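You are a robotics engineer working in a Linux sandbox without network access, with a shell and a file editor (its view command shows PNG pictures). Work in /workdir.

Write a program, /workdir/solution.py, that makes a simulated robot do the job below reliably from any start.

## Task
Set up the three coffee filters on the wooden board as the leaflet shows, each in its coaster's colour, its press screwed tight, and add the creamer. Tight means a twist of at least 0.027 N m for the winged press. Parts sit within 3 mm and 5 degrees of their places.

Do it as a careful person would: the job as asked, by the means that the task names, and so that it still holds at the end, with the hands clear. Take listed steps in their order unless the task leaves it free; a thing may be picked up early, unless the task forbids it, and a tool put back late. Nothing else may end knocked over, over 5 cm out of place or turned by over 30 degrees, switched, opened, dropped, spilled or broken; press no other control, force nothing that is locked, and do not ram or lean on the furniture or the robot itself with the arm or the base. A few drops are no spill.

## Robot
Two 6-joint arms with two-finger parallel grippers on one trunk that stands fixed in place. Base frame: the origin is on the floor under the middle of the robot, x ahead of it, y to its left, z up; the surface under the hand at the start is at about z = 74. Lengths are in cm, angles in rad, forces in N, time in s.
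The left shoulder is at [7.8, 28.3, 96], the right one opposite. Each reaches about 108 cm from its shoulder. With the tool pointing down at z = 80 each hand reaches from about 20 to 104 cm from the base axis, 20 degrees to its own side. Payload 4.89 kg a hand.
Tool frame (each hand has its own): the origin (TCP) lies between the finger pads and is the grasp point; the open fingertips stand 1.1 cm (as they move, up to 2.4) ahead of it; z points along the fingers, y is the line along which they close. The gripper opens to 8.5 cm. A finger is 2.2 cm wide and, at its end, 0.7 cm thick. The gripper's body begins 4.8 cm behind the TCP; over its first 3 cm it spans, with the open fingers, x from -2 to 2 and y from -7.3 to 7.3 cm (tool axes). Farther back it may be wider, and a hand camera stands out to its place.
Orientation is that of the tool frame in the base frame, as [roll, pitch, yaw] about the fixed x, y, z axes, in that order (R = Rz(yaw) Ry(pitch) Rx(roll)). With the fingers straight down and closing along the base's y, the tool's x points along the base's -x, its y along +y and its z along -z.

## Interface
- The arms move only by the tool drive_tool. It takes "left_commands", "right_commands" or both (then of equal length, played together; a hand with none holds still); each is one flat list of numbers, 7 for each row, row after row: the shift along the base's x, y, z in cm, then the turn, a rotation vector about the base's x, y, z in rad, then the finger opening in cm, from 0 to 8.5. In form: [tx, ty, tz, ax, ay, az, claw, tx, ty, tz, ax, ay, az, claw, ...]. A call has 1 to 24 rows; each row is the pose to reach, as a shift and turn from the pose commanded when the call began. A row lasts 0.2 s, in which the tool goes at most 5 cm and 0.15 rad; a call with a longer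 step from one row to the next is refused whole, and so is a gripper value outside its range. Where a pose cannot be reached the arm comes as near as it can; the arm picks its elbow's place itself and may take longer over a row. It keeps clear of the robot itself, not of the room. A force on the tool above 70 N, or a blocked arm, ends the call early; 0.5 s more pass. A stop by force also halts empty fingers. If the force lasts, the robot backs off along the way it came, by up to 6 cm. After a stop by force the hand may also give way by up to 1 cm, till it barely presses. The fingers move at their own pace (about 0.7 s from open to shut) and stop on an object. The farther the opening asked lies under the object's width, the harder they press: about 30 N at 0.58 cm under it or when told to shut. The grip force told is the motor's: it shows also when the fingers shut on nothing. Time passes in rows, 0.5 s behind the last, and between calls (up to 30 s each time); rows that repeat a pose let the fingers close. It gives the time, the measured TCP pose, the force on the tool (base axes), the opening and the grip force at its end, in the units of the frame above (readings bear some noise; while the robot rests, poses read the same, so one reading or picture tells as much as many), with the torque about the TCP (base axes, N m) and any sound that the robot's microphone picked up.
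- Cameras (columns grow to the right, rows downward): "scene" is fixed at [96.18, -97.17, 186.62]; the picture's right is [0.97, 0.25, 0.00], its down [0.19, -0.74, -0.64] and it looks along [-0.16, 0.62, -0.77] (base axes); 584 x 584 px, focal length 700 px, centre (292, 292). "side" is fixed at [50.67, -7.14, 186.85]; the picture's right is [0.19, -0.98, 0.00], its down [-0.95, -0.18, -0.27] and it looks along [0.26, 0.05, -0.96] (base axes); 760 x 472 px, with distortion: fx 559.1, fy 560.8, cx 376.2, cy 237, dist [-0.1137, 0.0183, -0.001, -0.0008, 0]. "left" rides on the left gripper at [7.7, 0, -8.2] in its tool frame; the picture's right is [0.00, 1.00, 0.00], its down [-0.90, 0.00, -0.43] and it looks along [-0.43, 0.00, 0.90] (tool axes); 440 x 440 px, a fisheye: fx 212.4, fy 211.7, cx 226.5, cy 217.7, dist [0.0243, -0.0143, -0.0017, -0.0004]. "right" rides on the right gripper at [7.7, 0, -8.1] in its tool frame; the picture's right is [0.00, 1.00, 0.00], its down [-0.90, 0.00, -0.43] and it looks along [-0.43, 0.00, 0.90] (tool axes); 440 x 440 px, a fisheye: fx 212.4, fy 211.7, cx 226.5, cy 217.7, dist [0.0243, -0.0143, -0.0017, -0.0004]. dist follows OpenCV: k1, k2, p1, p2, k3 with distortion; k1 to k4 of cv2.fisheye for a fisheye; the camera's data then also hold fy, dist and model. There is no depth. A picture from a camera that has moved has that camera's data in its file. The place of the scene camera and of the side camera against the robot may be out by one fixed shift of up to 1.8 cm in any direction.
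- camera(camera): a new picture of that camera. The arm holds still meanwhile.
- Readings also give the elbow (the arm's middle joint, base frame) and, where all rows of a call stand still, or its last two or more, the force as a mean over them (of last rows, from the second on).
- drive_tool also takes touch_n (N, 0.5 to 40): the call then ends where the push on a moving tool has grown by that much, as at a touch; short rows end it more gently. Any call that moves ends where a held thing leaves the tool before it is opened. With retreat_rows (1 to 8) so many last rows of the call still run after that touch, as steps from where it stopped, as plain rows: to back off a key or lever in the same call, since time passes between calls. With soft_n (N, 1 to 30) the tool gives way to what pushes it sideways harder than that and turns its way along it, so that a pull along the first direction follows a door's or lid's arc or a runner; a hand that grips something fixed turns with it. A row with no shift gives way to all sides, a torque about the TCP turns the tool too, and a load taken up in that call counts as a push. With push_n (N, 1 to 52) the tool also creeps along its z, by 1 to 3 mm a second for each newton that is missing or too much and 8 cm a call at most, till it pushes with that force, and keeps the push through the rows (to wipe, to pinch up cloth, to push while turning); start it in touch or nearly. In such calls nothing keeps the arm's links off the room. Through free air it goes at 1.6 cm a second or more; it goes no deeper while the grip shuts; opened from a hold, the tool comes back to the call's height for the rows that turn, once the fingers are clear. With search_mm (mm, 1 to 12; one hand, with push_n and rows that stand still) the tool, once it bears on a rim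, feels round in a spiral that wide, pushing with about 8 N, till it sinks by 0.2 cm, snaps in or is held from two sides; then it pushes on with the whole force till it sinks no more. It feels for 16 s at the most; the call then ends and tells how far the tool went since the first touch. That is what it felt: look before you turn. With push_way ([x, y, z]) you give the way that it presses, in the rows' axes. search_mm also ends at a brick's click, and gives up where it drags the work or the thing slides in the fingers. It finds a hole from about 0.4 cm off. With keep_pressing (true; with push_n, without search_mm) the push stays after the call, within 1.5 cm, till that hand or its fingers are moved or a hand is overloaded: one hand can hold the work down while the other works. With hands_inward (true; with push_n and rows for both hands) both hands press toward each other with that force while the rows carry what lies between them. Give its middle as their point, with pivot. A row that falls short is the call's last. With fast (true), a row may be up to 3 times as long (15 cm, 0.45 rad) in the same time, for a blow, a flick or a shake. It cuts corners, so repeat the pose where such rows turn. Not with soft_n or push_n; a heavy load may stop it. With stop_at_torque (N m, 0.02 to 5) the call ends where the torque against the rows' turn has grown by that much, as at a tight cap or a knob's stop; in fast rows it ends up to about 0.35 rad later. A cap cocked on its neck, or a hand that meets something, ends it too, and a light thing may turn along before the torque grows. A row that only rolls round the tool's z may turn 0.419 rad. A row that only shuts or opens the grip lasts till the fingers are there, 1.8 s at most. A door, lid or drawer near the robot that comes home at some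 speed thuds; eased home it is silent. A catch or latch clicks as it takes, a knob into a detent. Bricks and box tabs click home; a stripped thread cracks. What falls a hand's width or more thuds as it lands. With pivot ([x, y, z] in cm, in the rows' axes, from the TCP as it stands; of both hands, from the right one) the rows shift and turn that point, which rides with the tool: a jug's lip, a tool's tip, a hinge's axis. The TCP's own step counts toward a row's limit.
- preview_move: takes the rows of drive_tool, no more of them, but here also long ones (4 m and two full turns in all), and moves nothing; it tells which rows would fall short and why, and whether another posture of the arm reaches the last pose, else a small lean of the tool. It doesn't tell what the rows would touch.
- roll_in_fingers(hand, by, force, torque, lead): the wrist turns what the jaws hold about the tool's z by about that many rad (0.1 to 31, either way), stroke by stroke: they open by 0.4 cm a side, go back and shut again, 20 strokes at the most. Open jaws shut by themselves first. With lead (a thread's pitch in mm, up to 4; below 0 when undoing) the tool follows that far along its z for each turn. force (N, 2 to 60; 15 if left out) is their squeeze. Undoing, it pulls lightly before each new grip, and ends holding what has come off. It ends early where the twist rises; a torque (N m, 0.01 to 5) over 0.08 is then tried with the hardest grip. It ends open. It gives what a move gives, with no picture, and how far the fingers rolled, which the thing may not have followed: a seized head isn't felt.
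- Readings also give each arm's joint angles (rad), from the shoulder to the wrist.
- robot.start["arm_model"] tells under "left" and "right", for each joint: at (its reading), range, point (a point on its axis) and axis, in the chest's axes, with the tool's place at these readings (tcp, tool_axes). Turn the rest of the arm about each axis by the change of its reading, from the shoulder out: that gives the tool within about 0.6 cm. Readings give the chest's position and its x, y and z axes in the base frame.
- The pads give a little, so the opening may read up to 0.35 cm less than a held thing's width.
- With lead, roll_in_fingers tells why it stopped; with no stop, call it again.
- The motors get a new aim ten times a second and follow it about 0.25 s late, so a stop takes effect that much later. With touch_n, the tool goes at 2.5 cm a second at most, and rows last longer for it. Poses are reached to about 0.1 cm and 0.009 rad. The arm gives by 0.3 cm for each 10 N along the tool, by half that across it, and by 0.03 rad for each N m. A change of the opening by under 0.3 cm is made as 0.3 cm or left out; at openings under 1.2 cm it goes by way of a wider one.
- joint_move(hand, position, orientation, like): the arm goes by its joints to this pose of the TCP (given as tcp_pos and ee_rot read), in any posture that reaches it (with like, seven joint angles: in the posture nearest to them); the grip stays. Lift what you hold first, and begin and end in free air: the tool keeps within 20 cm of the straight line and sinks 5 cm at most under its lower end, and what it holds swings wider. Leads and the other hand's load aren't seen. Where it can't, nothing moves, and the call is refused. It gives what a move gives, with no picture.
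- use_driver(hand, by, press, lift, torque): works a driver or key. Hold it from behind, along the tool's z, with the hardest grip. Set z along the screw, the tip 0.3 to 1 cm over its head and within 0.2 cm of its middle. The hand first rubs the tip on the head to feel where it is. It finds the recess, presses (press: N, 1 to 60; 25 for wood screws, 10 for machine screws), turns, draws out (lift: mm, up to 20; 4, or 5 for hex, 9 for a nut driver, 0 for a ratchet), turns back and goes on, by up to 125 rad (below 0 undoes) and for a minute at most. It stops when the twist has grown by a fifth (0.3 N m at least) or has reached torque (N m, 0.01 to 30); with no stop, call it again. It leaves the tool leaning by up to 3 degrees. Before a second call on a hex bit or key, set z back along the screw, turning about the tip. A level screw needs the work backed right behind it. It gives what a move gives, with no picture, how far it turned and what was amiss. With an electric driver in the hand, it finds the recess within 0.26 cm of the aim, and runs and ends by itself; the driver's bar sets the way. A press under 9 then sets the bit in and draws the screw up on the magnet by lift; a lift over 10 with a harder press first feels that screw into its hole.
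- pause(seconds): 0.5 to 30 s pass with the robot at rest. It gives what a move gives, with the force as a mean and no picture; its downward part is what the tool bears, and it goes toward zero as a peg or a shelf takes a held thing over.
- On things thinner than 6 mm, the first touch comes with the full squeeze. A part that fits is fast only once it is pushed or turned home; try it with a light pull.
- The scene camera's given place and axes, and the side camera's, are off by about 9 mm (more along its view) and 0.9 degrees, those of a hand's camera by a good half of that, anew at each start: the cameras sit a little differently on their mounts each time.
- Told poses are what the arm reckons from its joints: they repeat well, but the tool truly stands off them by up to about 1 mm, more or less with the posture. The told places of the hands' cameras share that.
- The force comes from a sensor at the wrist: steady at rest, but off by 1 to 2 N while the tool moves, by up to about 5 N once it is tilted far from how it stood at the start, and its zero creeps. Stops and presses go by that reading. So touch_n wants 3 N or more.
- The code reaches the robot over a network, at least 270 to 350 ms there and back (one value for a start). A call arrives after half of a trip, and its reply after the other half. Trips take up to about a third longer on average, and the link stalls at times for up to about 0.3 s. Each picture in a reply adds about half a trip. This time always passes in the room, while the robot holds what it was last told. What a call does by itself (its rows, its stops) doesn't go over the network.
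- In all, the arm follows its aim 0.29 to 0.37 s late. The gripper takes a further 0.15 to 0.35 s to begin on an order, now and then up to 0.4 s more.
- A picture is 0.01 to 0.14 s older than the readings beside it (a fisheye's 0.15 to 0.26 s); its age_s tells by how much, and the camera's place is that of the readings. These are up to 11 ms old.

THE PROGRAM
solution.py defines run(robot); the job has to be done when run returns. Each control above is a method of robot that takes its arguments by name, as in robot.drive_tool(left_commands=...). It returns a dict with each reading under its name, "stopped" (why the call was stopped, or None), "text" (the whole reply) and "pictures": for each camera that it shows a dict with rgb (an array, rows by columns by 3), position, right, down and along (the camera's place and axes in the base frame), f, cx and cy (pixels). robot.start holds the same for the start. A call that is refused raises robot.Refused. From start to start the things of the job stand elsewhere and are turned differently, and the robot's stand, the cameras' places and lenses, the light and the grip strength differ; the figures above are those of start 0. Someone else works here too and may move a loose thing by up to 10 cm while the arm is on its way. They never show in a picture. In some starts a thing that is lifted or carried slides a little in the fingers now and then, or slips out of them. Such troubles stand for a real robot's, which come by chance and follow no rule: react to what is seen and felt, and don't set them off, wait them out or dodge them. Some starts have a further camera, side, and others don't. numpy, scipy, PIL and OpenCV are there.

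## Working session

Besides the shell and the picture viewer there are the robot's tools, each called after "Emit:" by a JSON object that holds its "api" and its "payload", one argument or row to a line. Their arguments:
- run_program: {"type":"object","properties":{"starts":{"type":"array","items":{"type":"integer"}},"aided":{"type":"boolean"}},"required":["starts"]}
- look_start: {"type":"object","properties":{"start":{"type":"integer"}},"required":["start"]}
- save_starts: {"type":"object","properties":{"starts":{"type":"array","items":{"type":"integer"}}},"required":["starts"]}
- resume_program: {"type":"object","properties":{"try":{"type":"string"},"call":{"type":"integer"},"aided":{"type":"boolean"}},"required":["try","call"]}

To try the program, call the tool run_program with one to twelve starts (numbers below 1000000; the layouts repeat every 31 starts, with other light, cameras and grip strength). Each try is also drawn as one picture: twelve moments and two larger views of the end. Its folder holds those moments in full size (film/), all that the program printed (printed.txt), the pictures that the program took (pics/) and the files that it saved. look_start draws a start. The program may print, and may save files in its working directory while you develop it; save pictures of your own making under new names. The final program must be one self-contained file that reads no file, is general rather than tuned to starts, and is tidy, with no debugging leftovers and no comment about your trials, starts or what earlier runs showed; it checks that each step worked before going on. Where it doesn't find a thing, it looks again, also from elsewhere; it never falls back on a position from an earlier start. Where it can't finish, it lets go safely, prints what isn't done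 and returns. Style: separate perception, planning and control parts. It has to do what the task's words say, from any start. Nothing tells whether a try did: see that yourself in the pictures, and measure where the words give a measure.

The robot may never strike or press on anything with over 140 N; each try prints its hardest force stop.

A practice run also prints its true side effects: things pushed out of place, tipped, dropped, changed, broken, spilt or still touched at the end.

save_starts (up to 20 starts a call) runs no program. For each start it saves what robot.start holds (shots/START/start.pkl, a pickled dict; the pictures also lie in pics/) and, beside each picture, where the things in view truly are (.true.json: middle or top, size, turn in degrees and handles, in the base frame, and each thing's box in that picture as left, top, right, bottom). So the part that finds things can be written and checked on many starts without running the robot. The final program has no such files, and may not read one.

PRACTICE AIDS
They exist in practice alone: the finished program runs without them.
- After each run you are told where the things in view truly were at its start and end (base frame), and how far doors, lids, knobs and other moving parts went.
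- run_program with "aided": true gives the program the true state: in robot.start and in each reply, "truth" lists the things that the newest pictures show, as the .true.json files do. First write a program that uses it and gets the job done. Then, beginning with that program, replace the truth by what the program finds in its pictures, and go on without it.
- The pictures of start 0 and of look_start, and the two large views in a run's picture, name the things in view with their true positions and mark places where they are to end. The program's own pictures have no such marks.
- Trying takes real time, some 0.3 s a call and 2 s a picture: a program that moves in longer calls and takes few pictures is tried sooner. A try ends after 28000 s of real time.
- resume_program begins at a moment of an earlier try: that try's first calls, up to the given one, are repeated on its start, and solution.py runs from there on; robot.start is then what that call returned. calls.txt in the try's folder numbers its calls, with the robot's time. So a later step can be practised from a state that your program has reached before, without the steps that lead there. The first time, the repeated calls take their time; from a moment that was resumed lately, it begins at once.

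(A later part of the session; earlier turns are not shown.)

```bash
cd /workdir && wc -l src/*.py && cat src/s0_model.py
```

```text
   406 src/s0_model.py
   471 src/s1_perception.py
   439 src/s2_planning.py
   154 src/s3_control.py
   495 src/s4_job.py
   140 src/s9_debug.py
  2105 total
"""Sets up three Vietnamese coffee filters and a creamer on their board.

The program has five parts: models (shapes of the things, the arms and the
workplace), perception, planning, control and the job itself.
Lengths are in cm and angles in rad; a "frame" is a 4 x 4 pose in the base frame.
"""
import itertools
from collections import Counter, namedtuple
from functools import partial

import cv2
import numpy as np
from scipy.spatial.transform import Rotation

# ============================================================================
# Models
# ============================================================================

SIDES = ("left", "right")
COLOURS = ("red", "gold", "blue")
DEG = np.pi / 180
X, Y, Z = np.eye(3)
DOWN = np.diag([-1.0, 1.0, -1.0])

TABLE = 74.0
BOARD_HEIGHT = 1.8
COASTER_HEIGHT = 1.2

# The workplace, measured from the middle coaster (x ahead, y along the row).
COASTER_PLACES = (10.5, 0.0, -10.5)
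CREAMER_PLACE = -18.0
BOARD_SPAN = ((-6.2, 6.2), (-22.5, 17.0))
TABLE_SPAN = ((-32.0, 53.0), (-62.5, 57.5))
RAILING_Y, RAILING_TOP = -65.0, 39.0
LEAFLET_WIDTH, LEAFLET_LENGTH, LEAFLET_FOOT, LEAFLET_LEAN = 42.0, 29.7, 1.0, 30 * DEG


class Trouble(Exception):
    """A step did not work; the job may try it again."""


def shift(x=0.0, y=0.0, z=0.0):
    frame = np.eye(4)
    frame[:3, 3] = x, y, z
    return frame


def turn(vector):
    frame = np.eye(4)
    frame[:3, :3] = Rotation.from_rotvec(vector).as_matrix()
    return frame


def nudge(step):
    """The frame of a small shift (first three numbers) and turn (last three)."""
    return shift(*step[:3]) @ turn(step[3:6])


def inverse(frame):
    return np.linalg.inv(frame)


def carry(frame, points):
    """Points given in a frame (or in a stack of frames), seen from outside it."""
    return points @ np.swapaxes(frame[..., :3, :3], -1, -2) + frame[..., None, :3, 3]


def unit(vectors):
    return vectors / (np.linalg.norm(vectors, axis=-1, keepdims=True) + 1e-12)


def wrap(angle, period=2 * np.pi):
    return (angle + period / 2) % period - period / 2


def heading(vector):
    return np.arctan2(vector[1], vector[0])


def tilt_of(frame):
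    return np.arccos(np.clip(frame[2, 2], -1, 1))


def tool_frames(poses):
    """Frames of tool poses given as (x, y, z, heading, lean, roll)."""
    poses = np.atleast_2d(poses)
    frames = np.tile(np.eye(4), (len(poses), 1, 1))
    frames[:, :3, :3] = Rotation.from_euler("ZYX", poses[:, 3:] * [1, -1, 1]).as_matrix() @ DOWN
    frames[:, :3, 3] = poses[:, :3]
    return frames


def tool_frame(*pose):
    return tool_frames(np.pad(pose, (0, 6 - len(pose))))[0]


def circle(radius, z, count):
    angles = np.linspace(0, 2 * np.pi, count, endpoint=False)
    return np.column_stack([radius * np.cos(angles), radius * np.sin(angles), np.full(count, z)])


class Barrel:
    """A cylinder or cone stump about the z axis of its frame, open on top if it has a bore."""

    def __init__(self, r0, z0, r1, z1, bore=None, frame=np.eye(4)):
        self.r0, self.z0, self.r1, self.z1 = r0, z0, r1, z1
        self.frame, self.back = frame, inverse(frame)
        self.corners = carry(frame, np.vstack([circle(r0, z0, 20), circle(r1, z1, 20)]))
        low, high = self.corners[:20], self.corners[20:]
        profile = [0 * low + low.mean(0), low, high, 0 * high + high.mean(0)]
        self.facets = np.vstack([np.stack([a, np.roll(a, -1, 0), np.roll(b, -1, 0), b], axis=1)
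                                 for a, b in zip(profile, profile[1:])])
        rims = [(r0, z0), (r1, z1)] + ([(bore, z1)] if bore else [])
        self.rims = np.vstack([circle(r, z, max(12, int(20 * r))) for r, z in rims])

    def outline(self, eye):
        """Points and tangents of the rims and of the two flanks seen from the eye."""
        eye = carry(self.back, eye[None])[0]
        points, tangents = [self.rims], [unit(np.cross(Z, self.rims))]
        slope = (self.r1 - self.r0) / (self.z1 - self.z0)
        cosine = (self.r0 + slope * (eye[2] - self.z0)) / (np.hypot(*eye[:2]) + 1e-9)
        levels = np.arange(self.z0 + 0.25, self.z1 - 0.2, 0.3)[:, None]
        for sign in (-1, 1) if abs(cosine) < 0.9 else ():
            angle = heading(eye) + sign * np.arccos(cosine)
            out = np.array([np.cos(angle), np.sin(angle), 0])
            points.append((self.r0 + slope * (levels - self.z0)) * out + levels * Z)
            tangents.append(np.tile(unit(slope * out + Z), (len(levels), 1)))
        return carry(self.frame, np.vstack(points)), np.vstack(tangents) @ self.frame[:3, :3].T

    def hides(self, points, eye, skin=0.04):
        start = carry(self.back, points)
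        way = carry(self.back, eye[None]) - start + 1e-9
        a = (way[:, :2] ** 2).sum(1)
        b = (way[:, :2] * start[:, :2]).sum(1)
        c = (start[:, :2] ** 2).sum(1) - (min(self.r0, self.r1) - skin) ** 2
        root = np.sqrt(np.maximum(b * b - a * c, 0))
        ends = (np.array([[self.z0 + skin], [self.z1 - skin]]) - start[:, 2]) / way[:, 2]
        enter = np.maximum(np.maximum((-b - root) / a, ends.min(0)), 0)
        return np.minimum((-b + root) / a, ends.max(0)) > enter


class Block:
    """A box between two corners."""

    def __init__(self, low, high):
        self.low, self.high = np.array(low), np.array(high)
        self.corners = np.array(list(itertools.product(*zip(low, high))))
        self.facets = self.corners[[[0, 1, 3, 2], [4, 6, 7, 5], [0, 4, 5, 1], [2, 3, 7, 6], [0, 2, 6, 4], [1, 5, 7, 3]]]
        points, tangents = [], []
        for first, second in itertools.combinations(self.corners, 2):
            if np.count_nonzero(second - first) == 1:
                count = max(2, int(np.linalg.norm(second - first) / 0.25))
                points.append(np.linspace(first, second, count + 2)[1:-1])
                tangents.append(np.tile(unit(second - first), (count, 1)))
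        self.edges = np.vstack(points), np.vstack(tangents)

    def outline(self, _eye):
        return self.edges

    def hides(self, points, eye, skin=0.04):
        ends = (np.array([[self.low + skin], [self.high - skin]]) - points) / (eye - points + 1e-9)
        return ends.max(0).min(1) > np.maximum(ends.min(0).max(1), 0)


class Kind:
    """A shape with its foot at the origin and its axis along z.

    width and band: how thick it is where it is gripped, and between which heights.
    seat: the height of its foot over the table once it is set up.
    sink: how deep it goes into (or over) what bears it.
    """

    def __init__(self, name, solids, width=0.0, band=(0, 0), seat=0.0, sink=0.0):
        self.name, self.solids = name, solids
        self.width, self.band, self.seat, self.sink = width, band, seat, sink
        self.corners = np.vstack([solid.corners for solid in solids])
        self.height = self.corners[:, 2].max()
        self.radius = np.hypot(*self.corners[:, :2].T).max()

    def outline(self, eye):
        """Edge points that the shape itself does not hide from the eye, and their tangents."""
        points, tangents = map(np.vstack, zip(*(solid.outline(eye) for solid in self.solids)))
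        seen = ~np.any([solid.hides(points, eye) for solid in self.solids], axis=0)
        return points[seen], tangents[seen]


KNOBS = [Barrel(0.43, 2.5, 0.43, 3.5, frame=shift(z=3.65) @ turn(Y * angle))
         for angle in (-90 * DEG, 90 * DEG)]
COASTER = Kind("coaster", [Barrel(3.29, 0, 3.29, COASTER_HEIGHT, bore=2.585)])
SMALL_COASTER = Kind("coaster", [Barrel(2.6, 0, 2.6, COASTER_HEIGHT, bore=2.085)])
GLASS = Kind("glass", [Barrel(2.5, 0, 2.85, 7.5, bore=2.6)],
             width=5.64, band=(4.8, 7.5), seat=1.8, sink=1.2)
CREAMER = Kind("creamer", [Barrel(2.0, 0, 2.05, 5.0, bore=1.8), Barrel(2.28, 3.4, 2.28, 4.2)],
               width=4.56, band=(2.6, 4.4), seat=1.8, sink=1.2)
PLATE = Kind("drip plate", [Barrel(2.4, 0, 2.4, 0.8), Barrel(4.1, 0.8, 4.1, 0.95),
                            Barrel(2.89, 0.95, 2.89, 1.87, bore=2.64)],
             width=5.8, band=(1.15, 1.87), seat=8.55, sink=0.8)
CUP = Kind("cup", [Barrel(2.5, 0, 2.53, 5.5, bore=2.32)] + KNOBS,
           width=5.07, band=(3.0, 5.5), seat=9.55, sink=0.9)
PRESS = Kind("press", [Barrel(2.15, 0, 2.15, 0.2), Barrel(0.55, 0.2, 0.55, 1.7), Barrel(0.47, 1.7, 0.47, 3.7),
                       Block((-1.1, -0.3, 3.7), (1.1, 0.3, 5.2))],
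             width=0.6, band=(3.9, 5.2), seat=11.8, sink=3.25)
LID = Kind("lid", [Barrel(2.88, 0, 2.88, 0.85), Barrel(2.6, 0.85, 2.42, 2.3),
                   Barrel(0.8, 2.3, 0.8, 3.6), Barrel(0.8, 3.6, 0.55, 3.9)],
           width=1.6, band=(2.55, 3.9), seat=14.4, sink=1.55)
STACK = (GLASS, PLATE, CUP, PRESS, LID)
ALL_PARTS = ([(GLASS, "grey")] * 3 + [(CREAMER, "grey")] + [(PRESS, "grey")] * 3
             + list(itertools.product((PLATE, CUP, LID), COLOURS)))
# The heights of a press's foot over the table where its thread begins and where it ends.
THREAD_START, THREAD_END = 11.1, 10.75


def resting(kind, rotation):
    """The frame of a shape so turned, lying on z = 0 with its middle over the origin."""
    frame = rotation @ shift(z=-kind.height / 2)
    return shift(z=-carry(frame, kind.corners)[:, 2].min()) @ frame


def tipped(kind, tilt, roll=0):
    """The same for a tilt, and a roll about the shape's own axis, in degrees."""
    return resting(kind, turn(Y * tilt * DEG) @ turn(Z * roll * DEG))


def all_round(rest, degrees=range(0, 360, 15)):
    return [turn(Z * angle * DEG) @ rest for angle in degrees]


# Groups of ways in which each kind rests on the table: as it is laid out, and after a fall.
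UPRIGHT = np.eye(4)
RESTS = {kind: [[UPRIGHT]] for kind in (GLASS, CREAMER, PLATE, CUP, LID)}
RESTS[PRESS] = [all_round(tipped(PRESS, 101.5)) + all_round(tipped(PRESS, 109.8, 90)),
                all_round(UPRIGHT, range(0, 180, 30))]
FALLEN = {GLASS: [all_round(tipped(GLASS, 87.3)), [tipped(GLASS, 180)]],
          CREAMER: [all_round(tipped(CREAMER, 85.3))],
          PLATE: [[tipped(PLATE, 180)]],
          CUP: [all_round(tipped(CUP, 90, 90)), [tipped(CUP, 180)]],
          PRESS: [],
          LID: [all_round(tipped(LID, 139.5)), all_round(tipped(LID, 107.6))]}


class Part:
    """One loose thing; colour is "grey" for those that belong to no set."""

    def __init__(self, kind, colour, frame):
        self.kind, self.colour, self.frame = kind, colour, frame
        self.placed = False

    def __str__(self):
        return self.kind.name if self.colour == "grey" else f"{self.colour} {self.kind.name}"

    @property
    def middle(self):
        return (self.frame @ shift(z=self.kind.height / 2))[:3, 3]

    @property
    def upright(self):
        return tilt_of(self.frame) < 20 * DEG

    @property
    def lying(self):
        return 20 * DEG <= tilt_of(self.frame) < 165 * DEG

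    @property
    def on_table(self):
        return carry(self.frame, self.kind.corners)[:, 2].min() < TABLE + 0.5

    @property
    def bearing(self):
        """The heading of its axis if it lies, else of its knobs or wing."""
        return heading(self.frame[:, 2 if self.lying else 0])

    def cylinders(self):
        """Upright cylinders (x, y, radius, bottom, top) that enclose it."""
        found = []
        for solid in self.kind.solids:
            points = carry(self.frame, solid.corners)
            centre = points[:, :2].mean(0)
            radius = np.linalg.norm(points[:, :2] - centre, axis=1).max()
            found.append((*centre, radius, points[:, 2].min(), points[:, 2].max()))
        return found


def rest_of(part):
    """A part's frame as if its middle were over the origin of the table."""
    return shift(*-part.middle[:2], -TABLE) @ part.frame


class World:
    """What is known of the table: frames of the board and the leaflet, and the parts."""

    def __init__(self):
        self.board = None
        self.colours = None
        self.leaflet = None
        self.parts = []

    def coaster(self, colour):
        """The frame on the table under the coaster of that colour; "grey" is the creamer's."""
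        return self.board @ shift(y=CREAMER_PLACE if colour == "grey"
                                  else COASTER_PLACES[self.colours.index(colour)])

    def missing(self):
        """The (kind, colour) of the parts whose places are not known."""
        return list((Counter(ALL_PARTS) - Counter((part.kind, part.colour) for part in self.parts)).elements())

    def loose(self, kind, colour):
        return [part for part in self.parts if part.kind is kind and not part.placed and part.colour in (colour, "grey")]

    def below(self, part):
        """The set-up parts of the stack that this one is on."""
        return tuple(other for other in self.parts if other.placed and other is not part
                     and np.linalg.norm((other.middle - part.middle)[:2]) < 3.0)

    def furniture(self):
        """The board and the leaflet with its stand, as small convex clouds of points."""
        (front, back), (right, left) = BOARD_SPAN
        cuts = np.linspace(right, left, 7)
        clouds = [carry(self.board, np.array(list(itertools.product((front, 0, back), ends, (0, BOARD_HEIGHT + 0.4)))))
                  for ends in zip(cuts, cuts[1:])]
        if self.leaflet is not None:
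            cuts, ups = np.linspace(-0.5, 0.5, 7) * (LEAFLET_WIDTH + 1), np.linspace(-1.5, LEAFLET_LENGTH, 6)
            for ends, span in itertools.product(zip(cuts, cuts[1:]), zip(ups, ups[1:])):
                face = [(up * np.sin(LEAFLET_LEAN), LEAFLET_FOOT + up * np.cos(LEAFLET_LEAN)) for up in span]
                profile = face + [(20.0, 0.0)]
                clouds.append(carry(self.leaflet, np.array([(x, y, z) for y in ends for x, z in profile])))
        return clouds


def fingertip(width):
    """How far the fingertips stand ahead of the TCP at this opening."""
    return 1.11 + 5.8 * (np.sqrt(1 - (0.641 - (8.5 - width) / 11.4) ** 2) - 0.7675)


Piece = namedtuple("Piece", "centres radius finger")


def hand_pieces(width):
    """The gripper in its tool frame, as convex clusters of equal spheres."""
    tip, half = fingertip(width), width / 2
    swing = 0.8 * (1 - width / 8.5) - 0.12
    crank = (3.06 + 3.17 * np.cos(swing), -8.34 + 3.17 * np.sin(swing))
    knuckle, hinge = (half + 2.57, tip - 5.1), (half + 0.77, tip - 4.45)
    pad = list(itertools.product((half, half + 0.75), tip - np.linspace(0, 3.75, 4)))
    links = [(pad, (-1.1, 0, 1.1), 0.0, True),
             ([(half + 0.6, tip - 3.0), hinge, knuckle], (-0.8, 0.8), 0.6, True),
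             (np.linspace(knuckle, crank, 3), (-0.6, 0.6), 0.9, False),
             ([crank, (3.06, -8.34)], (0,), 1.4, False),
             (np.linspace(hinge, (1.32, -7.74), 3), (-1.3, 1.3), 0.7, False)]
    pieces = [Piece(np.array([(x, sign * y, z) for x in xs for y, z in profile]), radius, finger)
              for sign in (-1, 1) for profile, xs, radius, finger in links]
    bodies = [(list(itertools.product((-1.2, 1.2), (-1.8, 1.8), [-7.7])), 2.6),
              ([(0, 0, -11.2), (0, 0, -14.2)], 4.4), ([(8.6, 0, -10.0), (5.0, 0, -12.5)], 3.2), ([(-5.5, 0, -11.0)], 3.2)]
    return pieces + [Piece(np.array(centres, float), radius, False) for centres, radius in bodies]


class Arm:
    """Closed-form kinematics of one arm, elbow up; the right arm mirrors the left."""

    BASE = np.array([6.0, 42.0, 96.0])
    UPPER, FORE, WRIST_SIDE, WRIST_DROP, TOOL = 42.5, 39.22, 13.35, 10.0, 24.2
    LOW = np.array([-2.9, -1.6, 0.16, -1.1, 0.3, -2.98])
    HIGH = np.array([2.9, 1.9, 2.8, 4.7, 2.84, 2.98])
    # Sphere radii: upper arm and elbow, forearm, wrist.
    RADII = np.repeat([6.5, 4.5, 4.8], [6, 9, 10])
    WRIST = 15

    def __init__(self, side):
        self.sign = 1 if side == "left" else -1

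    def solve(self, frames):
        """Per tool frame: its margin to the joint limits, the heading that has
        the last joint in mid range, and the centres of the arm's spheres."""
        mirror = np.array([1.0, self.sign, 1.0])
        along, across = frames[:, :3, 2] * mirror, frames[:, :3, 0] * mirror
        wrist = frames[:, :3, 3] * mirror - self.TOOL * along
        reach = (wrist - self.BASE).T
        swing = heading(reach) + np.arcsin(np.minimum(self.WRIST_SIDE / np.hypot(*reach[:2]), 1))
        out = np.column_stack([np.cos(swing), np.sin(swing), 0 * swing])
        aside = np.cross(Z, out)
        link = unit(np.cross(along, aside))
        end = wrist - self.WRIST_DROP * link
        far, high = ((end - self.BASE) * out).sum(1), end[:, 2] - self.BASE[2]
        cosine = (far ** 2 + high ** 2 - self.UPPER ** 2 - self.FORE ** 2) / (2 * self.UPPER * self.FORE)
        bend = np.arccos(np.clip(cosine, -1, 1))
        pitch = np.arctan2(far, high) - np.arctan2(self.FORE * np.sin(bend), self.UPPER + self.FORE * np.cos(bend))
        nod = pitch + bend - np.arctan2(-link[:, 2], (link * out).sum(1))
        roll = np.arctan2((across * np.cross(along, link)).sum(1), -(across * link).sum(1))
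        joints = np.column_stack([swing, pitch, bend, nod, np.arccos(-(along * aside).sum(1)), roll])
        margin = np.minimum(joints - self.LOW, self.HIGH - joints).min(1)
        margin = np.where(cosine > 1, margin - (cosine - 1), margin)
        elbow = self.BASE + self.UPPER * (np.sin(pitch)[:, None] * out + np.cos(pitch)[:, None] * Z)
        chain = [(self.BASE - 13.8 * aside + 0.3 * (elbow - self.BASE), elbow - 13.8 * aside, 5), (elbow - 6 * aside,) * 2 + (1,),
                 (elbow - 0.7 * aside, end + 12.65 * aside, 9), (end + 15 * aside, end + 4 * aside, 4),
                 (end - 2.3 * link, wrist - 4 * link, 3), (wrist - 2.3 * along, wrist + 6 * along, 3)]
        centres = np.concatenate([np.linspace(a, b, count, axis=1) for a, b, count in chain], axis=1)
        return margin, self.sign * (swing + roll), centres * mirror

    def poses(self, frames):
        """Tool frames as (x, y, z, heading, lean, roll), the heading unwound as the wrist has it."""
        angles = Rotation.from_matrix(frames[:, :3, :3] @ DOWN).as_euler("ZYX") * [1, -1, 1]
        unwound = self.solve(frames)[1]
        angles[:, 0] = unwound + wrap(angles[:, 0] - unwound)
        return np.column_stack([frames[:, :3, 3], angles])


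ARMS = {side: Arm(side) for side in SIDES}
```

```bash
cd /workdir && cat src/s1_perception.py
```

```text
from s0_model import *  # build: drop

# ============================================================================
# Perception
# ============================================================================

BALL = unit(np.array([way for way in itertools.product((-1.0, 0.0, 1.0), repeat=3) if any(way)])) * 1.05
FIELD = 57 * DEG
SURE = 0.42     # the share of an outline that must meet edges to prove that the thing is there


def ramp(values, low, high):
    return np.clip((values - low) / (high - low), 0, 1)


def sample(image, pixels):
    """The image at pixel positions of any shape (..., 2); zero outside it."""
    grid = pixels.reshape(-1, pixels.shape[-2], 2).astype(np.float32)
    return cv2.remap(image, grid[..., 0], grid[..., 1], cv2.INTER_LINEAR).reshape(pixels.shape[:-1] + image.shape[2:])


class Picture:
    """A hand camera's picture, with what in it is robot, what is table, and the colour of each pixel."""

    def __init__(self, data, robot_pieces, mount, world):
        self.focal, self.centre = np.array([data["f"], data["fy"]]), np.array([data["cx"], data["cy"]])
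        self.distortion = np.append(np.asarray(data["dist"])[::-1], 1.0)
        self.told = shift(*data["position"])
        self.told[:3, :3] = np.column_stack([data["right"], data["down"], data["along"]])
        self.rgb, self.shape = data["rgb"], data["rgb"].shape[:2]
        self.robot = [(centres[:, None] + radius * BALL).reshape(-1, 3) for centres, radius in robot_pieces]
        self.interpret(mount, world)

    def interpret(self, mount, world):
        """Reads the picture with what is now known of the camera's mount and of the table."""
        self.frame = self.told @ mount
        self.back, self.eye = inverse(self.frame), self.frame[:3, 3]
        offsets = (np.dstack(np.meshgrid(*map(np.arange, self.shape[::-1]))) - self.centre) / self.focal
        angles = np.linspace(0, 1.6, 400)
        angle = np.interp(np.linalg.norm(offsets, axis=-1), angles * np.polyval(self.distortion, angles ** 2), angles)
        rays = np.dstack([unit(offsets) * np.sin(angle)[..., None], np.cos(angle)]) @ self.frame[:3, :3].T
        ground = self.eye + rays * ((TABLE - self.eye[2]) / np.minimum(rays[..., 2], -1e-3))[..., None]
        self.clear = (angle < FIELD) & ~self.silhouette(self.robot, 3)
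        if world.board is None:
            self.table = self.clear & (np.abs(ground[..., 0] - 72) < 25) & (np.abs(ground[..., 1]) < 45)
        else:
            local = carry(inverse(world.board), ground)[..., :2]
            low, high = np.transpose(TABLE_SPAN)
            self.table = self.clear & ((local > low + 0.8) & (local < high - 0.8)).all(-1)
            self.table &= ~self.silhouette(world.furniture(), 2)
        self.read_colours()

    def lens(self, points):
        """Pixels of points given in the camera's frame."""
        angle = np.arctan2(np.linalg.norm(points[..., :2], axis=-1), points[..., 2])
        radius = angle * np.polyval(self.distortion, np.minimum(angle, 1.2) ** 2)
        return unit(points[..., :2]) * radius[..., None] * self.focal + self.centre

    def project(self, points):
        return self.lens(points @ self.back[:3, :3].T + self.back[:3, 3])

    def silhouette(self, clouds, grown=0):
        """The pixels that convex clouds of points cover, grown by so many pixels."""
        mask = np.zeros(self.shape, np.uint8)
        for cloud in clouds:
            local = carry(self.back, cloud)
            local = local[unit(local)[:, 2] > np.cos(85 * DEG)]
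            if len(local) > 2:
                cv2.fillConvexPoly(mask, cv2.convexHull(np.round(self.lens(local) * 16).astype(np.int32)), 1, shift=4)
        return cv2.dilate(mask, np.ones((2 * grown + 1,) * 2)) > 0

    def covered(self, parts, grown=0):
        return self.silhouette([carry(part.frame, solid.corners) for part in parts for solid in part.kind.solids], grown)

    def read_colours(self):
        """Sorts pixels by how their hue differs from the table's, which takes out light and colour cast."""
        rgb = self.rgb.astype(np.float32) + 3
        smooth = np.log(cv2.GaussianBlur(rgb, (0, 0), 0.9))
        logs = np.dstack([smooth[..., 0] - smooth[..., 1], smooth[..., 2] - smooth[..., 1], smooth.mean(-1)])
        wood = np.median(logs[self.table if self.table.sum() > 500 else self.clear], axis=0)
        self.image = cv2.GaussianBlur(rgb, (0, 0), 0.6) / np.float32(np.exp(wood[2]))
        self.hues = logs - wood
        red, blue = self.hues[..., 0], self.hues[..., 1]
        self.tints = {"red": ramp(red, 0.2, 0.4) * ramp(blue, -0.55, -0.3),
                      "gold": ramp(-blue, 0.22, 0.4),
                      "blue": ramp(blue - red, 0.7, 1.0)}
        self.tints["grey"] = ramp(blue - red, 0.06, 0.16) * (1 - self.tints["blue"])
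        self.wood = np.clip(1 - sum(self.tints.values()), 0, 1)

    def sharpness(self, point):
        """Pixels per square cm of a level surface at the point; zero where the view is poor."""
        way = self.eye - point
        distance = np.linalg.norm(way)
        if way[2] < 0.35 * distance or not sample(self.clear.view(np.uint8), self.project(point + 2 * BALL)).any():
            return 0.0
        return self.focal.prod() * way[2] / distance ** 3


# A shape to be seen in a picture: its frame is in the camera's, and below the floor it is hidden.
Outline = namedtuple("Outline", "picture usable kind frame floor", defaults=[-1.0])
Fit = namedtuple("Fit", "values support count")


def fit_edges(place, start, spread, reaches):
    """Moves outlines onto the edges in pictures.

    place(values) lists the outlines. spread: how far each value is expected to lie from its
    start. reaches: how far, in cm, each round looks for an edge. The support is the share of
    the outlines that met one.
    """
    values, prior = np.array(start, float), np.diag(1 / np.array(spread, float) ** 2)
    for reach in reaches:
        varied = [place(values + step) for step in 1e-4 * np.eye(len(values))]
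        slopes, offsets, weights = [np.zeros((0, len(values)))], [np.zeros(0)], [np.zeros(0)]
        for index, (picture, usable, kind, frame, floor) in enumerate(place(values)):
            points, tangents = kind.outline(inverse(frame)[:3, 3])
            pixels = picture.lens(carry(frame, points))
            seen = (sample(usable.view(np.uint8), pixels) > 0) & (points[:, 2] > floor)
            if not seen.any():
                continue
            points, tangents, pixels = points[seen], tangents[seen], pixels[seen]
            normals = unit(picture.lens(carry(frame, points + 0.01 * tangents)) - pixels)[:, ::-1] * [-1, 1]
            scale = picture.focal[0] / np.linalg.norm(frame[:3, 3])
            offset, weight = nearest_edges(picture.image, pixels, normals, max(0.9, reach * scale))
            slopes.append(np.column_stack([((picture.lens(carry(other[index].frame, points)) - pixels) * normals).sum(1)
                                           for other in varied]) / 1e-4)
            offsets.append(offset)
            weights.append(weight)
        slope, offset, weight = map(np.concatenate, (slopes, offsets, weights))
        values += np.linalg.solve(slope.T @ (slope * weight[:, None]) + prior,
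                                  slope.T @ (weight * offset) - prior @ (values - start))
    return Fit(values, weight.mean() if len(weight) else 0.0, len(weight))


def nearest_edges(image, pixels, normals, reach):
    """Offsets along the normals to the best edge nearby, and how much to trust each."""
    steps = np.arange(-3 * reach - 1, 3 * reach + 1.01, 0.25)
    profiles = sample(image, pixels[:, None] + steps[:, None] * normals[:, None])
    change = np.linalg.norm(profiles[:, 6:] - profiles[:, :-6], axis=2)
    peaks = change[:, 1:-1] * ((change[:, 1:-1] >= change[:, 2:]) & (change[:, 1:-1] > change[:, :-2]))
    steps = steps[4:-4]
    scores = peaks ** 2 / (peaks ** 2 + 0.12 ** 2) * np.exp(-(steps / reach) ** 2 / 2)
    return steps[scores.argmax(1)], scores.max(1)


def find_coasters(picture):
    """The board's frame and the colours of its three large coasters in their order, or None."""
    cell = 0.25
    xs, ys = np.arange(50, 100, cell), np.arange(-45, 45, cell)
    pixels = picture.project(np.dstack([*np.meshgrid(xs, ys, indexing="ij"),
                                        np.full((len(xs), len(ys)), TABLE + BOARD_HEIGHT + COASTER_HEIGHT)]))
    radius = np.hypot(*np.meshgrid(*[np.arange(-20, 21) * cell] * 2))
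    ring, hole, round_it = (radius > 2.5) & (radius < 3.3), radius < 1.5, (radius > 4.2) & (radius < 5)
    template = ring / ring.sum() - hole / hole.sum() - round_it / round_it.sum()
    scores = {colour: cv2.dilate(cv2.filter2D(sample(picture.tints[colour] * picture.clear, pixels), -1, template),
                                 np.ones((3, 3))) for colour in COLOURS}
    best = (0.35, None)
    for angle, order in itertools.product(np.arange(-12, 13, 2) * DEG, itertools.permutations(COLOURS)):
        along = np.array([-np.sin(angle), np.cos(angle)]) / cell
        row = [np.roll(scores[colour], np.round(-place * along).astype(int), (0, 1))
               for colour, place in zip(order, COASTER_PLACES)]
        total = (np.min(row, axis=0) + np.mean(row, axis=0)) / 2
        i, j = np.unravel_index(total.argmax(), total.shape)
        if total[i, j] > best[0]:
            best = (total[i, j], (shift(xs[i], ys[j], TABLE) @ turn(Z * angle), order))
    return best[1]


def calibrate(pictures, board):
    """The true mounts of the hand cameras and the board's frame, from views of the coasters."""
    sides = list(pictures)
    coasters = [(COASTER, y) for y in COASTER_PLACES] + [(SMALL_COASTER, CREAMER_PLACE)]

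    def unpack(values):
        return (board @ shift(*values[:2]) @ turn(Z * values[2]),
                {side: nudge(values[3 + 6 * i:]) for i, side in enumerate(sides)})

    def place(values):
        frame, mounts = unpack(values)
        seen = [(picture, inverse(picture.told @ mounts[side]) @ frame) for side in sides for picture in pictures[side]]
        return [Outline(picture, picture.clear, kind, local @ shift(0, y, BOARD_HEIGHT))
                for picture, local in seen for kind, y in coasters]

    spread = [1.0, 1.0, 0.05] + ([0.4] * 3 + [0.008] * 3) * len(sides)
    fit = fit_edges(place, np.zeros(len(spread)), spread, (1.0, 1.0, 0.8, 0.8, 0.6, 0.6, 0.35, 0.35, 0.2, 0.15, 0.1, 0.1))
    return (*unpack(fit.values), fit.support)


def find_leaflet(pictures, board):
    """The frame under the middle of the leaflet's lower edge: paper just inside its border, wood just outside."""
    def border(inset):
        half = LEAFLET_WIDTH / 2 - inset
        flat = ([(y, inset) for y in np.linspace(-18, 18, 13)]
                + [(y, up) for y in (-half, half) for up in np.linspace(2, 14, 6)])
        return np.array([(up * np.sin(LEAFLET_LEAN), y, LEAFLET_FOOT + up * np.cos(LEAFLET_LEAN)) for y, up in flat])

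    frame = board @ shift(x=25)
    for step, count in ((2.5, 4), (1.0, 3), (0.4, 3)):
        steps = np.arange(-count, count + 1) * step
        frames = np.array([frame @ shift(x, y) @ turn(Z * angle * 1.5 * DEG)
                           for x, y, angle in itertools.product(steps, repeat=3)])
        score = sum(sign * sample((2 * picture.wood - 1) * picture.table,
                                  picture.project(carry(frames, border(-sign * step)))).sum(1)
                    for picture in pictures for sign in (-1, 1))
        frame = frames[score.argmax()]
    return frame


Sighting = namedtuple("Sighting", "gain quality kind frame")
CELL = 0.2


def evidence(picture, colour, others):
    """Per pixel: 1 where it has the colour, -1 where it is bare table, 0 where it tells nothing."""
    return (picture.tints[colour] - picture.wood) * (picture.table & ~picture.covered(others, 2))


def best_views(pictures, point, count):
    ranked = sorted(((picture.sharpness(point), index) for index, picture in enumerate(pictures)), reverse=True)
    return [index for sharpness, index in ranked[:count] if sharpness > 0]


def template(kind, frame, eye, half):
    """The silhouette that the eye sees on the level z = 0, in cells: 1 where it shows the thing's colour.

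    A polished press mirrors the table in the faces that throw the view downwards; they are 2.
    """
    def cells(points):
        flat = eye + (points - eye) * eye[2] / np.maximum(eye[2] - points[..., 2:], 2.0)
        return np.round((flat[..., :2] / CELL + half) * 16).astype(np.int32)

    layers = np.zeros((2 * half + 1, 2 * half + 1), np.uint8)
    for solid in kind.solids if (eye - frame[:3, 3]) @ frame[:3, 2] > 0 else kind.solids[::-1]:
        cv2.fillConvexPoly(layers, cv2.convexHull(cells(carry(frame, solid.corners))), 1 + (kind is PRESS), shift=4)
        if kind is PRESS:
            facets = solid.facets @ frame[:3, :3].T + frame[:3, 3]
            normals = unit(np.cross(facets[:, 2] - facets[:, 0], facets[:, 3] - facets[:, 1]))
            sight = unit(eye - frame[:3, 3])
            facing = normals @ sight
            gleaming = (facing > 0) & (2 * facing * normals[:, 2] - sight[2] > 0.05)
            cv2.fillPoly(layers, list(cells(facets[gleaming])), 1, shift=4)
    return layers


def match_silhouettes(pictures, maps, kind, rests, spot, reach=3.0):
    """For each way the kind may rest near the spot: where its silhouettes fit the evidence best."""
    corners = carry(rests[0], kind.corners)
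    level = corners[:, 2].mean()
    centre, span = np.append(spot, TABLE + level), int(reach / CELL)
    gains, areas = np.zeros((2, len(rests), 2 * span + 1, 2 * span + 1))
    for index in best_views(pictures, centre, 4):
        picture, eye = pictures[index], pictures[index].eye - centre
        stretch = np.abs(corners[:, 2] - level).max() * (np.hypot(*eye[:2]) + 4) / max(eye[2] - level, 2.0)
        half = int(min(np.hypot(*corners[:, :2].T).max() + stretch + 0.5, 12) / CELL)
        steps = np.arange(-half - span, half + span + 1) * CELL
        patch = sample(maps[index], picture.project(centre + np.dstack(np.meshgrid(steps, steps, [0.0]))))
        mirrored = np.maximum(0.6 * patch, 0.06 * patch)
        weight = picture.sharpness(centre) * CELL ** 2
        for number, rest in enumerate(rests):
            layers = template(kind, shift(z=-level) @ rest, eye, half)
            for layer, values in ((1, patch), (2, mirrored))[:1 + (kind is PRESS)]:
                shape = (layers == layer).astype(np.float32)
                gains[number] += weight * cv2.matchTemplate(values, shape, cv2.TM_CCORR)
                areas[number] += weight * cv2.matchTemplate(np.abs(values), shape, cv2.TM_CCORR)
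    found = []
    for rest, gain, area in zip(rests, gains, areas):
        peak = np.unravel_index(gain.argmax(), gain.shape)
        top = np.argwhere(gain >= gain[peak] - 0.03 * abs(gain[peak]))
        middle = top[np.abs(top - peak).max(1) <= 3].mean(0)[::-1]
        frame = shift(*(spot + (middle - span) * CELL), TABLE) @ rest
        found.append(Sighting(gain[peak], gain[peak] / (area[peak] + 20), kind, frame))
    return found


def coloured_spots(pictures, maps, board):
    """Places on the table where the views agree that something of the colour stands."""
    cell = 0.5
    xs, ys = (np.arange(*span, cell) for span in TABLE_SPAN)
    points = carry(board, np.dstack([*np.meshgrid(xs, ys, indexing="ij"), np.full((len(xs), len(ys)), 1.4)]))
    total, weights = 0.0, 1e-2
    for picture, values in zip(pictures, maps):
        way = picture.eye - points
        values = sample(values, picture.project(points)) * picture.focal.prod() * way[..., 2] / np.linalg.norm(way, axis=-1) ** 3
        total, weights = total + np.maximum(values, 0), weights + np.abs(values)
    share = cv2.GaussianBlur(ramp(total / (weights + 2), 0.3, 0.7), (0, 0), 1.2 / cell)
    peaks = np.argwhere((share >= cv2.dilate(share, np.ones((9, 9)))) & (share > 0.05))
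    spots = []
    for peak in sorted(map(tuple, peaks), key=lambda peak: -share[peak]):
        if all(np.linalg.norm(points[peak][:2] - spot) > 2.5 for spot in spots):
            spots.append(points[peak][:2])
    return spots[:8]


def in_front(picture, part, others):
    """The usable pixels for a part: no robot, and none of the parts that stand nearer to the camera."""
    distance = np.linalg.norm(part.middle - picture.eye)
    return picture.clear & ~picture.covered(
        [other for other in others if other is not part and np.linalg.norm(other.middle - picture.eye) < distance], 2)


def fit_loose(pictures, part, others, free=False):
    """Refines where a loose part stands or lies: on the table or, if free, at any height and tilt."""
    views = [(picture, in_front(picture, part, others)) for picture in pictures]
    spot = shift(*part.middle)
    rest = inverse(spot) @ part.frame

    def frame(values):
        return spot @ nudge(values) @ rest

    turning = 0.2 if part.kind is PRESS or part.lying else 1e-4
    spread = (0.5, 0.5, 0.4, 0.1, 0.1, turning) if free else (0.5, 0.5, 1e-4, 1e-5, 1e-5, turning)
    reaches = (0.5, 0.4, 0.3, 0.25) * (free and len(pictures) > 1) + (0.2, 0.15, 0.12, 0.08, 0.05)
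    fit = fit_edges(lambda values: [Outline(picture, usable, part.kind, picture.back @ frame(values))
                                    for picture, usable in views], np.zeros(6), spread, reaches)
    return frame(fit.values), fit


def turned_to_knobs(pictures, cup):
    """The cup's frame, turned about its axis to where its dark knobs stand out from what is beside them."""
    frames = np.array([cup.frame @ turn(Z * angle) for angle in np.arange(0, 360, 2) * DEG])
    points = carry(frames, np.array(list(itertools.product((2.85, 3.1, 3.35), (-0.2, 0, 0.2), (3.5, 3.8)))))
    back, score = inverse(cup.frame), np.zeros(len(frames))
    for picture in pictures:
        pixels = picture.project(points)
        hidden = CUP.solids[0].hides(carry(back, points).reshape(-1, 3), carry(back, picture.eye[None])[0])
        seen = ~hidden.reshape(len(frames), -1) * sample(picture.clear.view(np.uint8), pixels)
        hues = sample(picture.hues, pixels)
        strange = np.hypot(hues[..., 0] + 0.15, hues[..., 1] - 0.2) + 0.7 * hues[..., 2]
        beside = np.minimum(np.roll(strange, 9, 0), np.roll(strange, -9, 0))
        score += (np.clip(beside - strange, -0.1, 0.6) * seen).sum(1) / np.linalg.norm(picture.eye - cup.middle)
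    score = sum(np.roll(score, step + half) for step in range(-2, 3) for half in (0, 90))
    lowest = points[..., 2].min(1)
    return frames[np.where(np.minimum(lowest, np.roll(lowest, 90)) > TABLE, score, -np.inf).argmax()]


def settle_on(pictures, sightings, colour, others, fallen):
    """Of rival sightings at one place, the part whose outline meets the most edges."""
    rivals = []
    for sighting in sightings:
        alike = any(rival.kind is sighting.kind and rival.frame[:3, 2] @ sighting.frame[:3, 2] > 0.9
                    and abs(rival.frame[:3, 0] @ sighting.frame[:3, 0]) > 0.8 for rival in rivals)
        if not alike and sighting.gain > 0.55 * sightings[0].gain and len(rivals) < 8:
            rivals.append(sighting)
    best, best_score = None, -np.inf
    for rival in rivals:
        part = Part(rival.kind, colour, rival.frame)
        views = [pictures[index] for index in best_views(pictures, part.middle, 3)]
        if part.kind is CUP:
            part.frame = turned_to_knobs(views, part)
        part.frame, fit = fit_loose(views, part, others)
        if fallen and len(views) > 1 and fit.support < 0.5:
            frame, leaning = fit_loose(views, part, others, free=True)
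            if leaning.support > fit.support + 0.12:
                part.frame, fit = frame, leaning._replace(support=leaning.support - 0.08)
        score = fit.support + 0.3 * rival.gain / sightings[0].gain
        if fit.support > 0.25 and score > best_score:
            best, best_score = part, score
            best.note = (round(rival.gain), round(rival.quality, 2), round(fit.support, 2))  # build: drop
    return best


def find_parts(pictures, world, wanted, fallen=False):
    """Those of the wanted (kind, colour) that the pictures show, beside the parts already known.

    The presses come last: they are faint, and would be seen in any other grey thing.
    """
    found, wanted = [], list(wanted)
    for colour, presses in [(colour, False) for colour in (*COLOURS, "grey")] + [("grey", True)]:
        progress = True
        while progress and (kinds := [kind for kind in RESTS if (kind, colour) in wanted and (kind is PRESS) == presses]):
            maps = [evidence(picture, colour, world.parts + found) for picture in pictures]
            places = [sorted((sighting for kind in kinds for rests in RESTS[kind] + FALLEN[kind] * fallen
                              for sighting in match_silhouettes(pictures, maps, kind, rests, spot)),
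                             key=lambda sighting: -sighting.gain)
                      for spot in coloured_spots(pictures, maps, world.board)]
            progress = False
            for sightings in sorted(places, key=lambda sightings: -sightings[0].gain):
                sightings = [sighting for sighting in sightings
                             if sighting.quality > (0.35 if presses else 0.45) and (sighting.kind, colour) in wanted
                             and sighting.gain > max(25, 0.5 * sightings[0].gain)
                             and not any(overlap(sighting, part) for part in world.parts + found)]
                part = settle_on(pictures, sightings, colour, world.parts + found, fallen) if sightings else None
                if part is not None:
                    found.append(part)
                    wanted.remove((part.kind, colour))
                    progress = True
    return found


def overlap(sighting, part):
    middle = (sighting.frame @ shift(z=sighting.kind.height / 2))[:2, 3]
    return np.linalg.norm(middle - part.middle[:2]) < 0.75 * (sighting.kind.radius + part.kind.radius)


def is_gone(picture, part, others):
    """Whether the picture clearly shows bare table where the part was."""
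    if picture.sharpness(part.middle) < 25:
        return False
    values = evidence(picture, part.colour, [other for other in others if other is not part])
    shown = np.abs(values[picture.covered([part])]).sum() / picture.sharpness(part.middle)
    sighting = match_silhouettes([picture], [values], part.kind, [rest_of(part)], part.middle[:2], 0.6)[0]
    return shown > 2.0 * part.kind.radius ** 2 and sighting.quality < (0.25 if part.kind is PRESS else 0.35)


def find_again(picture, part, others):
    """The frame of a loose part that is still about where it was, or None."""
    others = [other for other in others if other is not part]
    frame, fit = fit_loose([picture], part, others, free=not part.on_table)
    if fit.support < SURE and part.on_table and picture.sharpness(part.middle):
        rests = all_round(rest_of(part), range(-30, 31, 6) if part.lying or part.kind is PRESS else [0])
        best = max(match_silhouettes([picture], [evidence(picture, part.colour, others)], part.kind, rests,
                                     part.middle[:2]), key=lambda sighting: sighting.gain)
        if best.quality < 0.35:
            return None
        frame, fit = max((frame, fit), fit_loose([picture], Part(part.kind, part.colour, best.frame), others),
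                         key=lambda entry: entry[1].support)
    if fit.support < 0.28:
        return None
    return turned_to_knobs([picture], Part(CUP, part.colour, frame)) if part.kind is CUP else frame


def fit_pose(picture, usable, kind, frame, spread, starts=(np.zeros(6),), floor=-1.0, axes=np.eye(4),
             reaches=(0.2, 0.15, 0.12, 0.08, 0.05, 0.05)):
    """Refines a frame by small shifts and turns along the given axes, from the best of several starts.

    The first start is the expected one, and is kept unless another fits clearly better.
    """
    def moved(values):
        return axes @ nudge(values) @ inverse(axes) @ frame

    fits = [fit_edges(lambda values: [Outline(picture, usable, kind, picture.back @ moved(values), floor)],
                      start, spread, reaches) for start in starts]
    fit = max(fits, key=lambda fit: fit.support + 0.04 * (fit is fits[0]))
    return moved(fit.values), fit


def fit_in_hand(picture, tool, part, others):
    """The frame of the held part, which may have slid or swung between the pads."""
    down = -tool[2, :3]
    slides = [np.append(depth * down, np.zeros(3)) for depth in (0, 0.35, 0.7, 1.1, -0.35)]
    swings = [np.array([0, 0, 0, 0, angle * DEG, 0]) for angle in (-16, -8, 8, 16)]
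    return fit_pose(picture, in_front(picture, part, others), part.kind, part.frame,
                    (0.08, 0.05, 0.08, 0.002, 0.012, 0.002), slides + swings, axes=tool)


def fit_on_stack(picture, part, others, loose=False):
    """The frame of a part on its coaster or stack; if loose, it may also sit high or askew."""
    spread = (0.3, 0.3, 0.25, 0.04, 0.04, 1e-4) if loose else (0.3, 0.3, 0.05, 1e-4, 1e-4, 1e-4)
    starts = [np.zeros(6)] + [np.append(step, np.zeros(3)) for step in circle(0.3, 0, 4)]
    if loose:
        starts += [np.array([0, 0, 0.4, *(0.14 * way[:2]), 0]) for way in circle(1, 0, 4)] + [0.9 * np.eye(6)[2]]
    floor = part.kind.sink - 0.05 if part.kind in (GLASS, CREAMER, PLATE, CUP) else -1.0
    return fit_pose(picture, in_front(picture, part, others), part.kind, part.frame, spread, starts, floor,
                    shift(*part.frame[:3, 3]))


def fit_in_cup(picture, press, cup):
    """The frame of a press that stands in a cup, with its wing at any heading."""
    opening = picture.silhouette([carry(cup.frame, circle(2.2, CUP.height, 20))])
    above = picture.silhouette([carry(press.frame, np.vstack([circle(1.3, z, 12) for z in (3.6, 5.6)]))])
    starts = [np.array([0, 0, TABLE + level - press.frame[2, 3], 0, 0, angle * DEG])
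              for level in (THREAD_START, THREAD_END, PRESS.seat) for angle in range(0, 180, 15)]
    return fit_pose(picture, picture.clear & (opening | above), PRESS, press.frame, (0.1, 0.1, 0.2, 0.02, 0.02, 0.2),
                    starts, axes=shift(*press.frame[:3, 3]), reaches=(0.15, 0.1, 0.08, 0.05))


def sits_right(kind, offset):
    """Whether a part that stands so far off its seat is home; a press may be anywhere on its thread."""
    lowest = THREAD_END - PRESS.seat if kind is PRESS else 0.0
    return (np.linalg.norm(offset[:2, 3]) < 0.55 and lowest - 0.4 < offset[2, 3] < 0.35
            and tilt_of(offset) < 4.5 * DEG)
```

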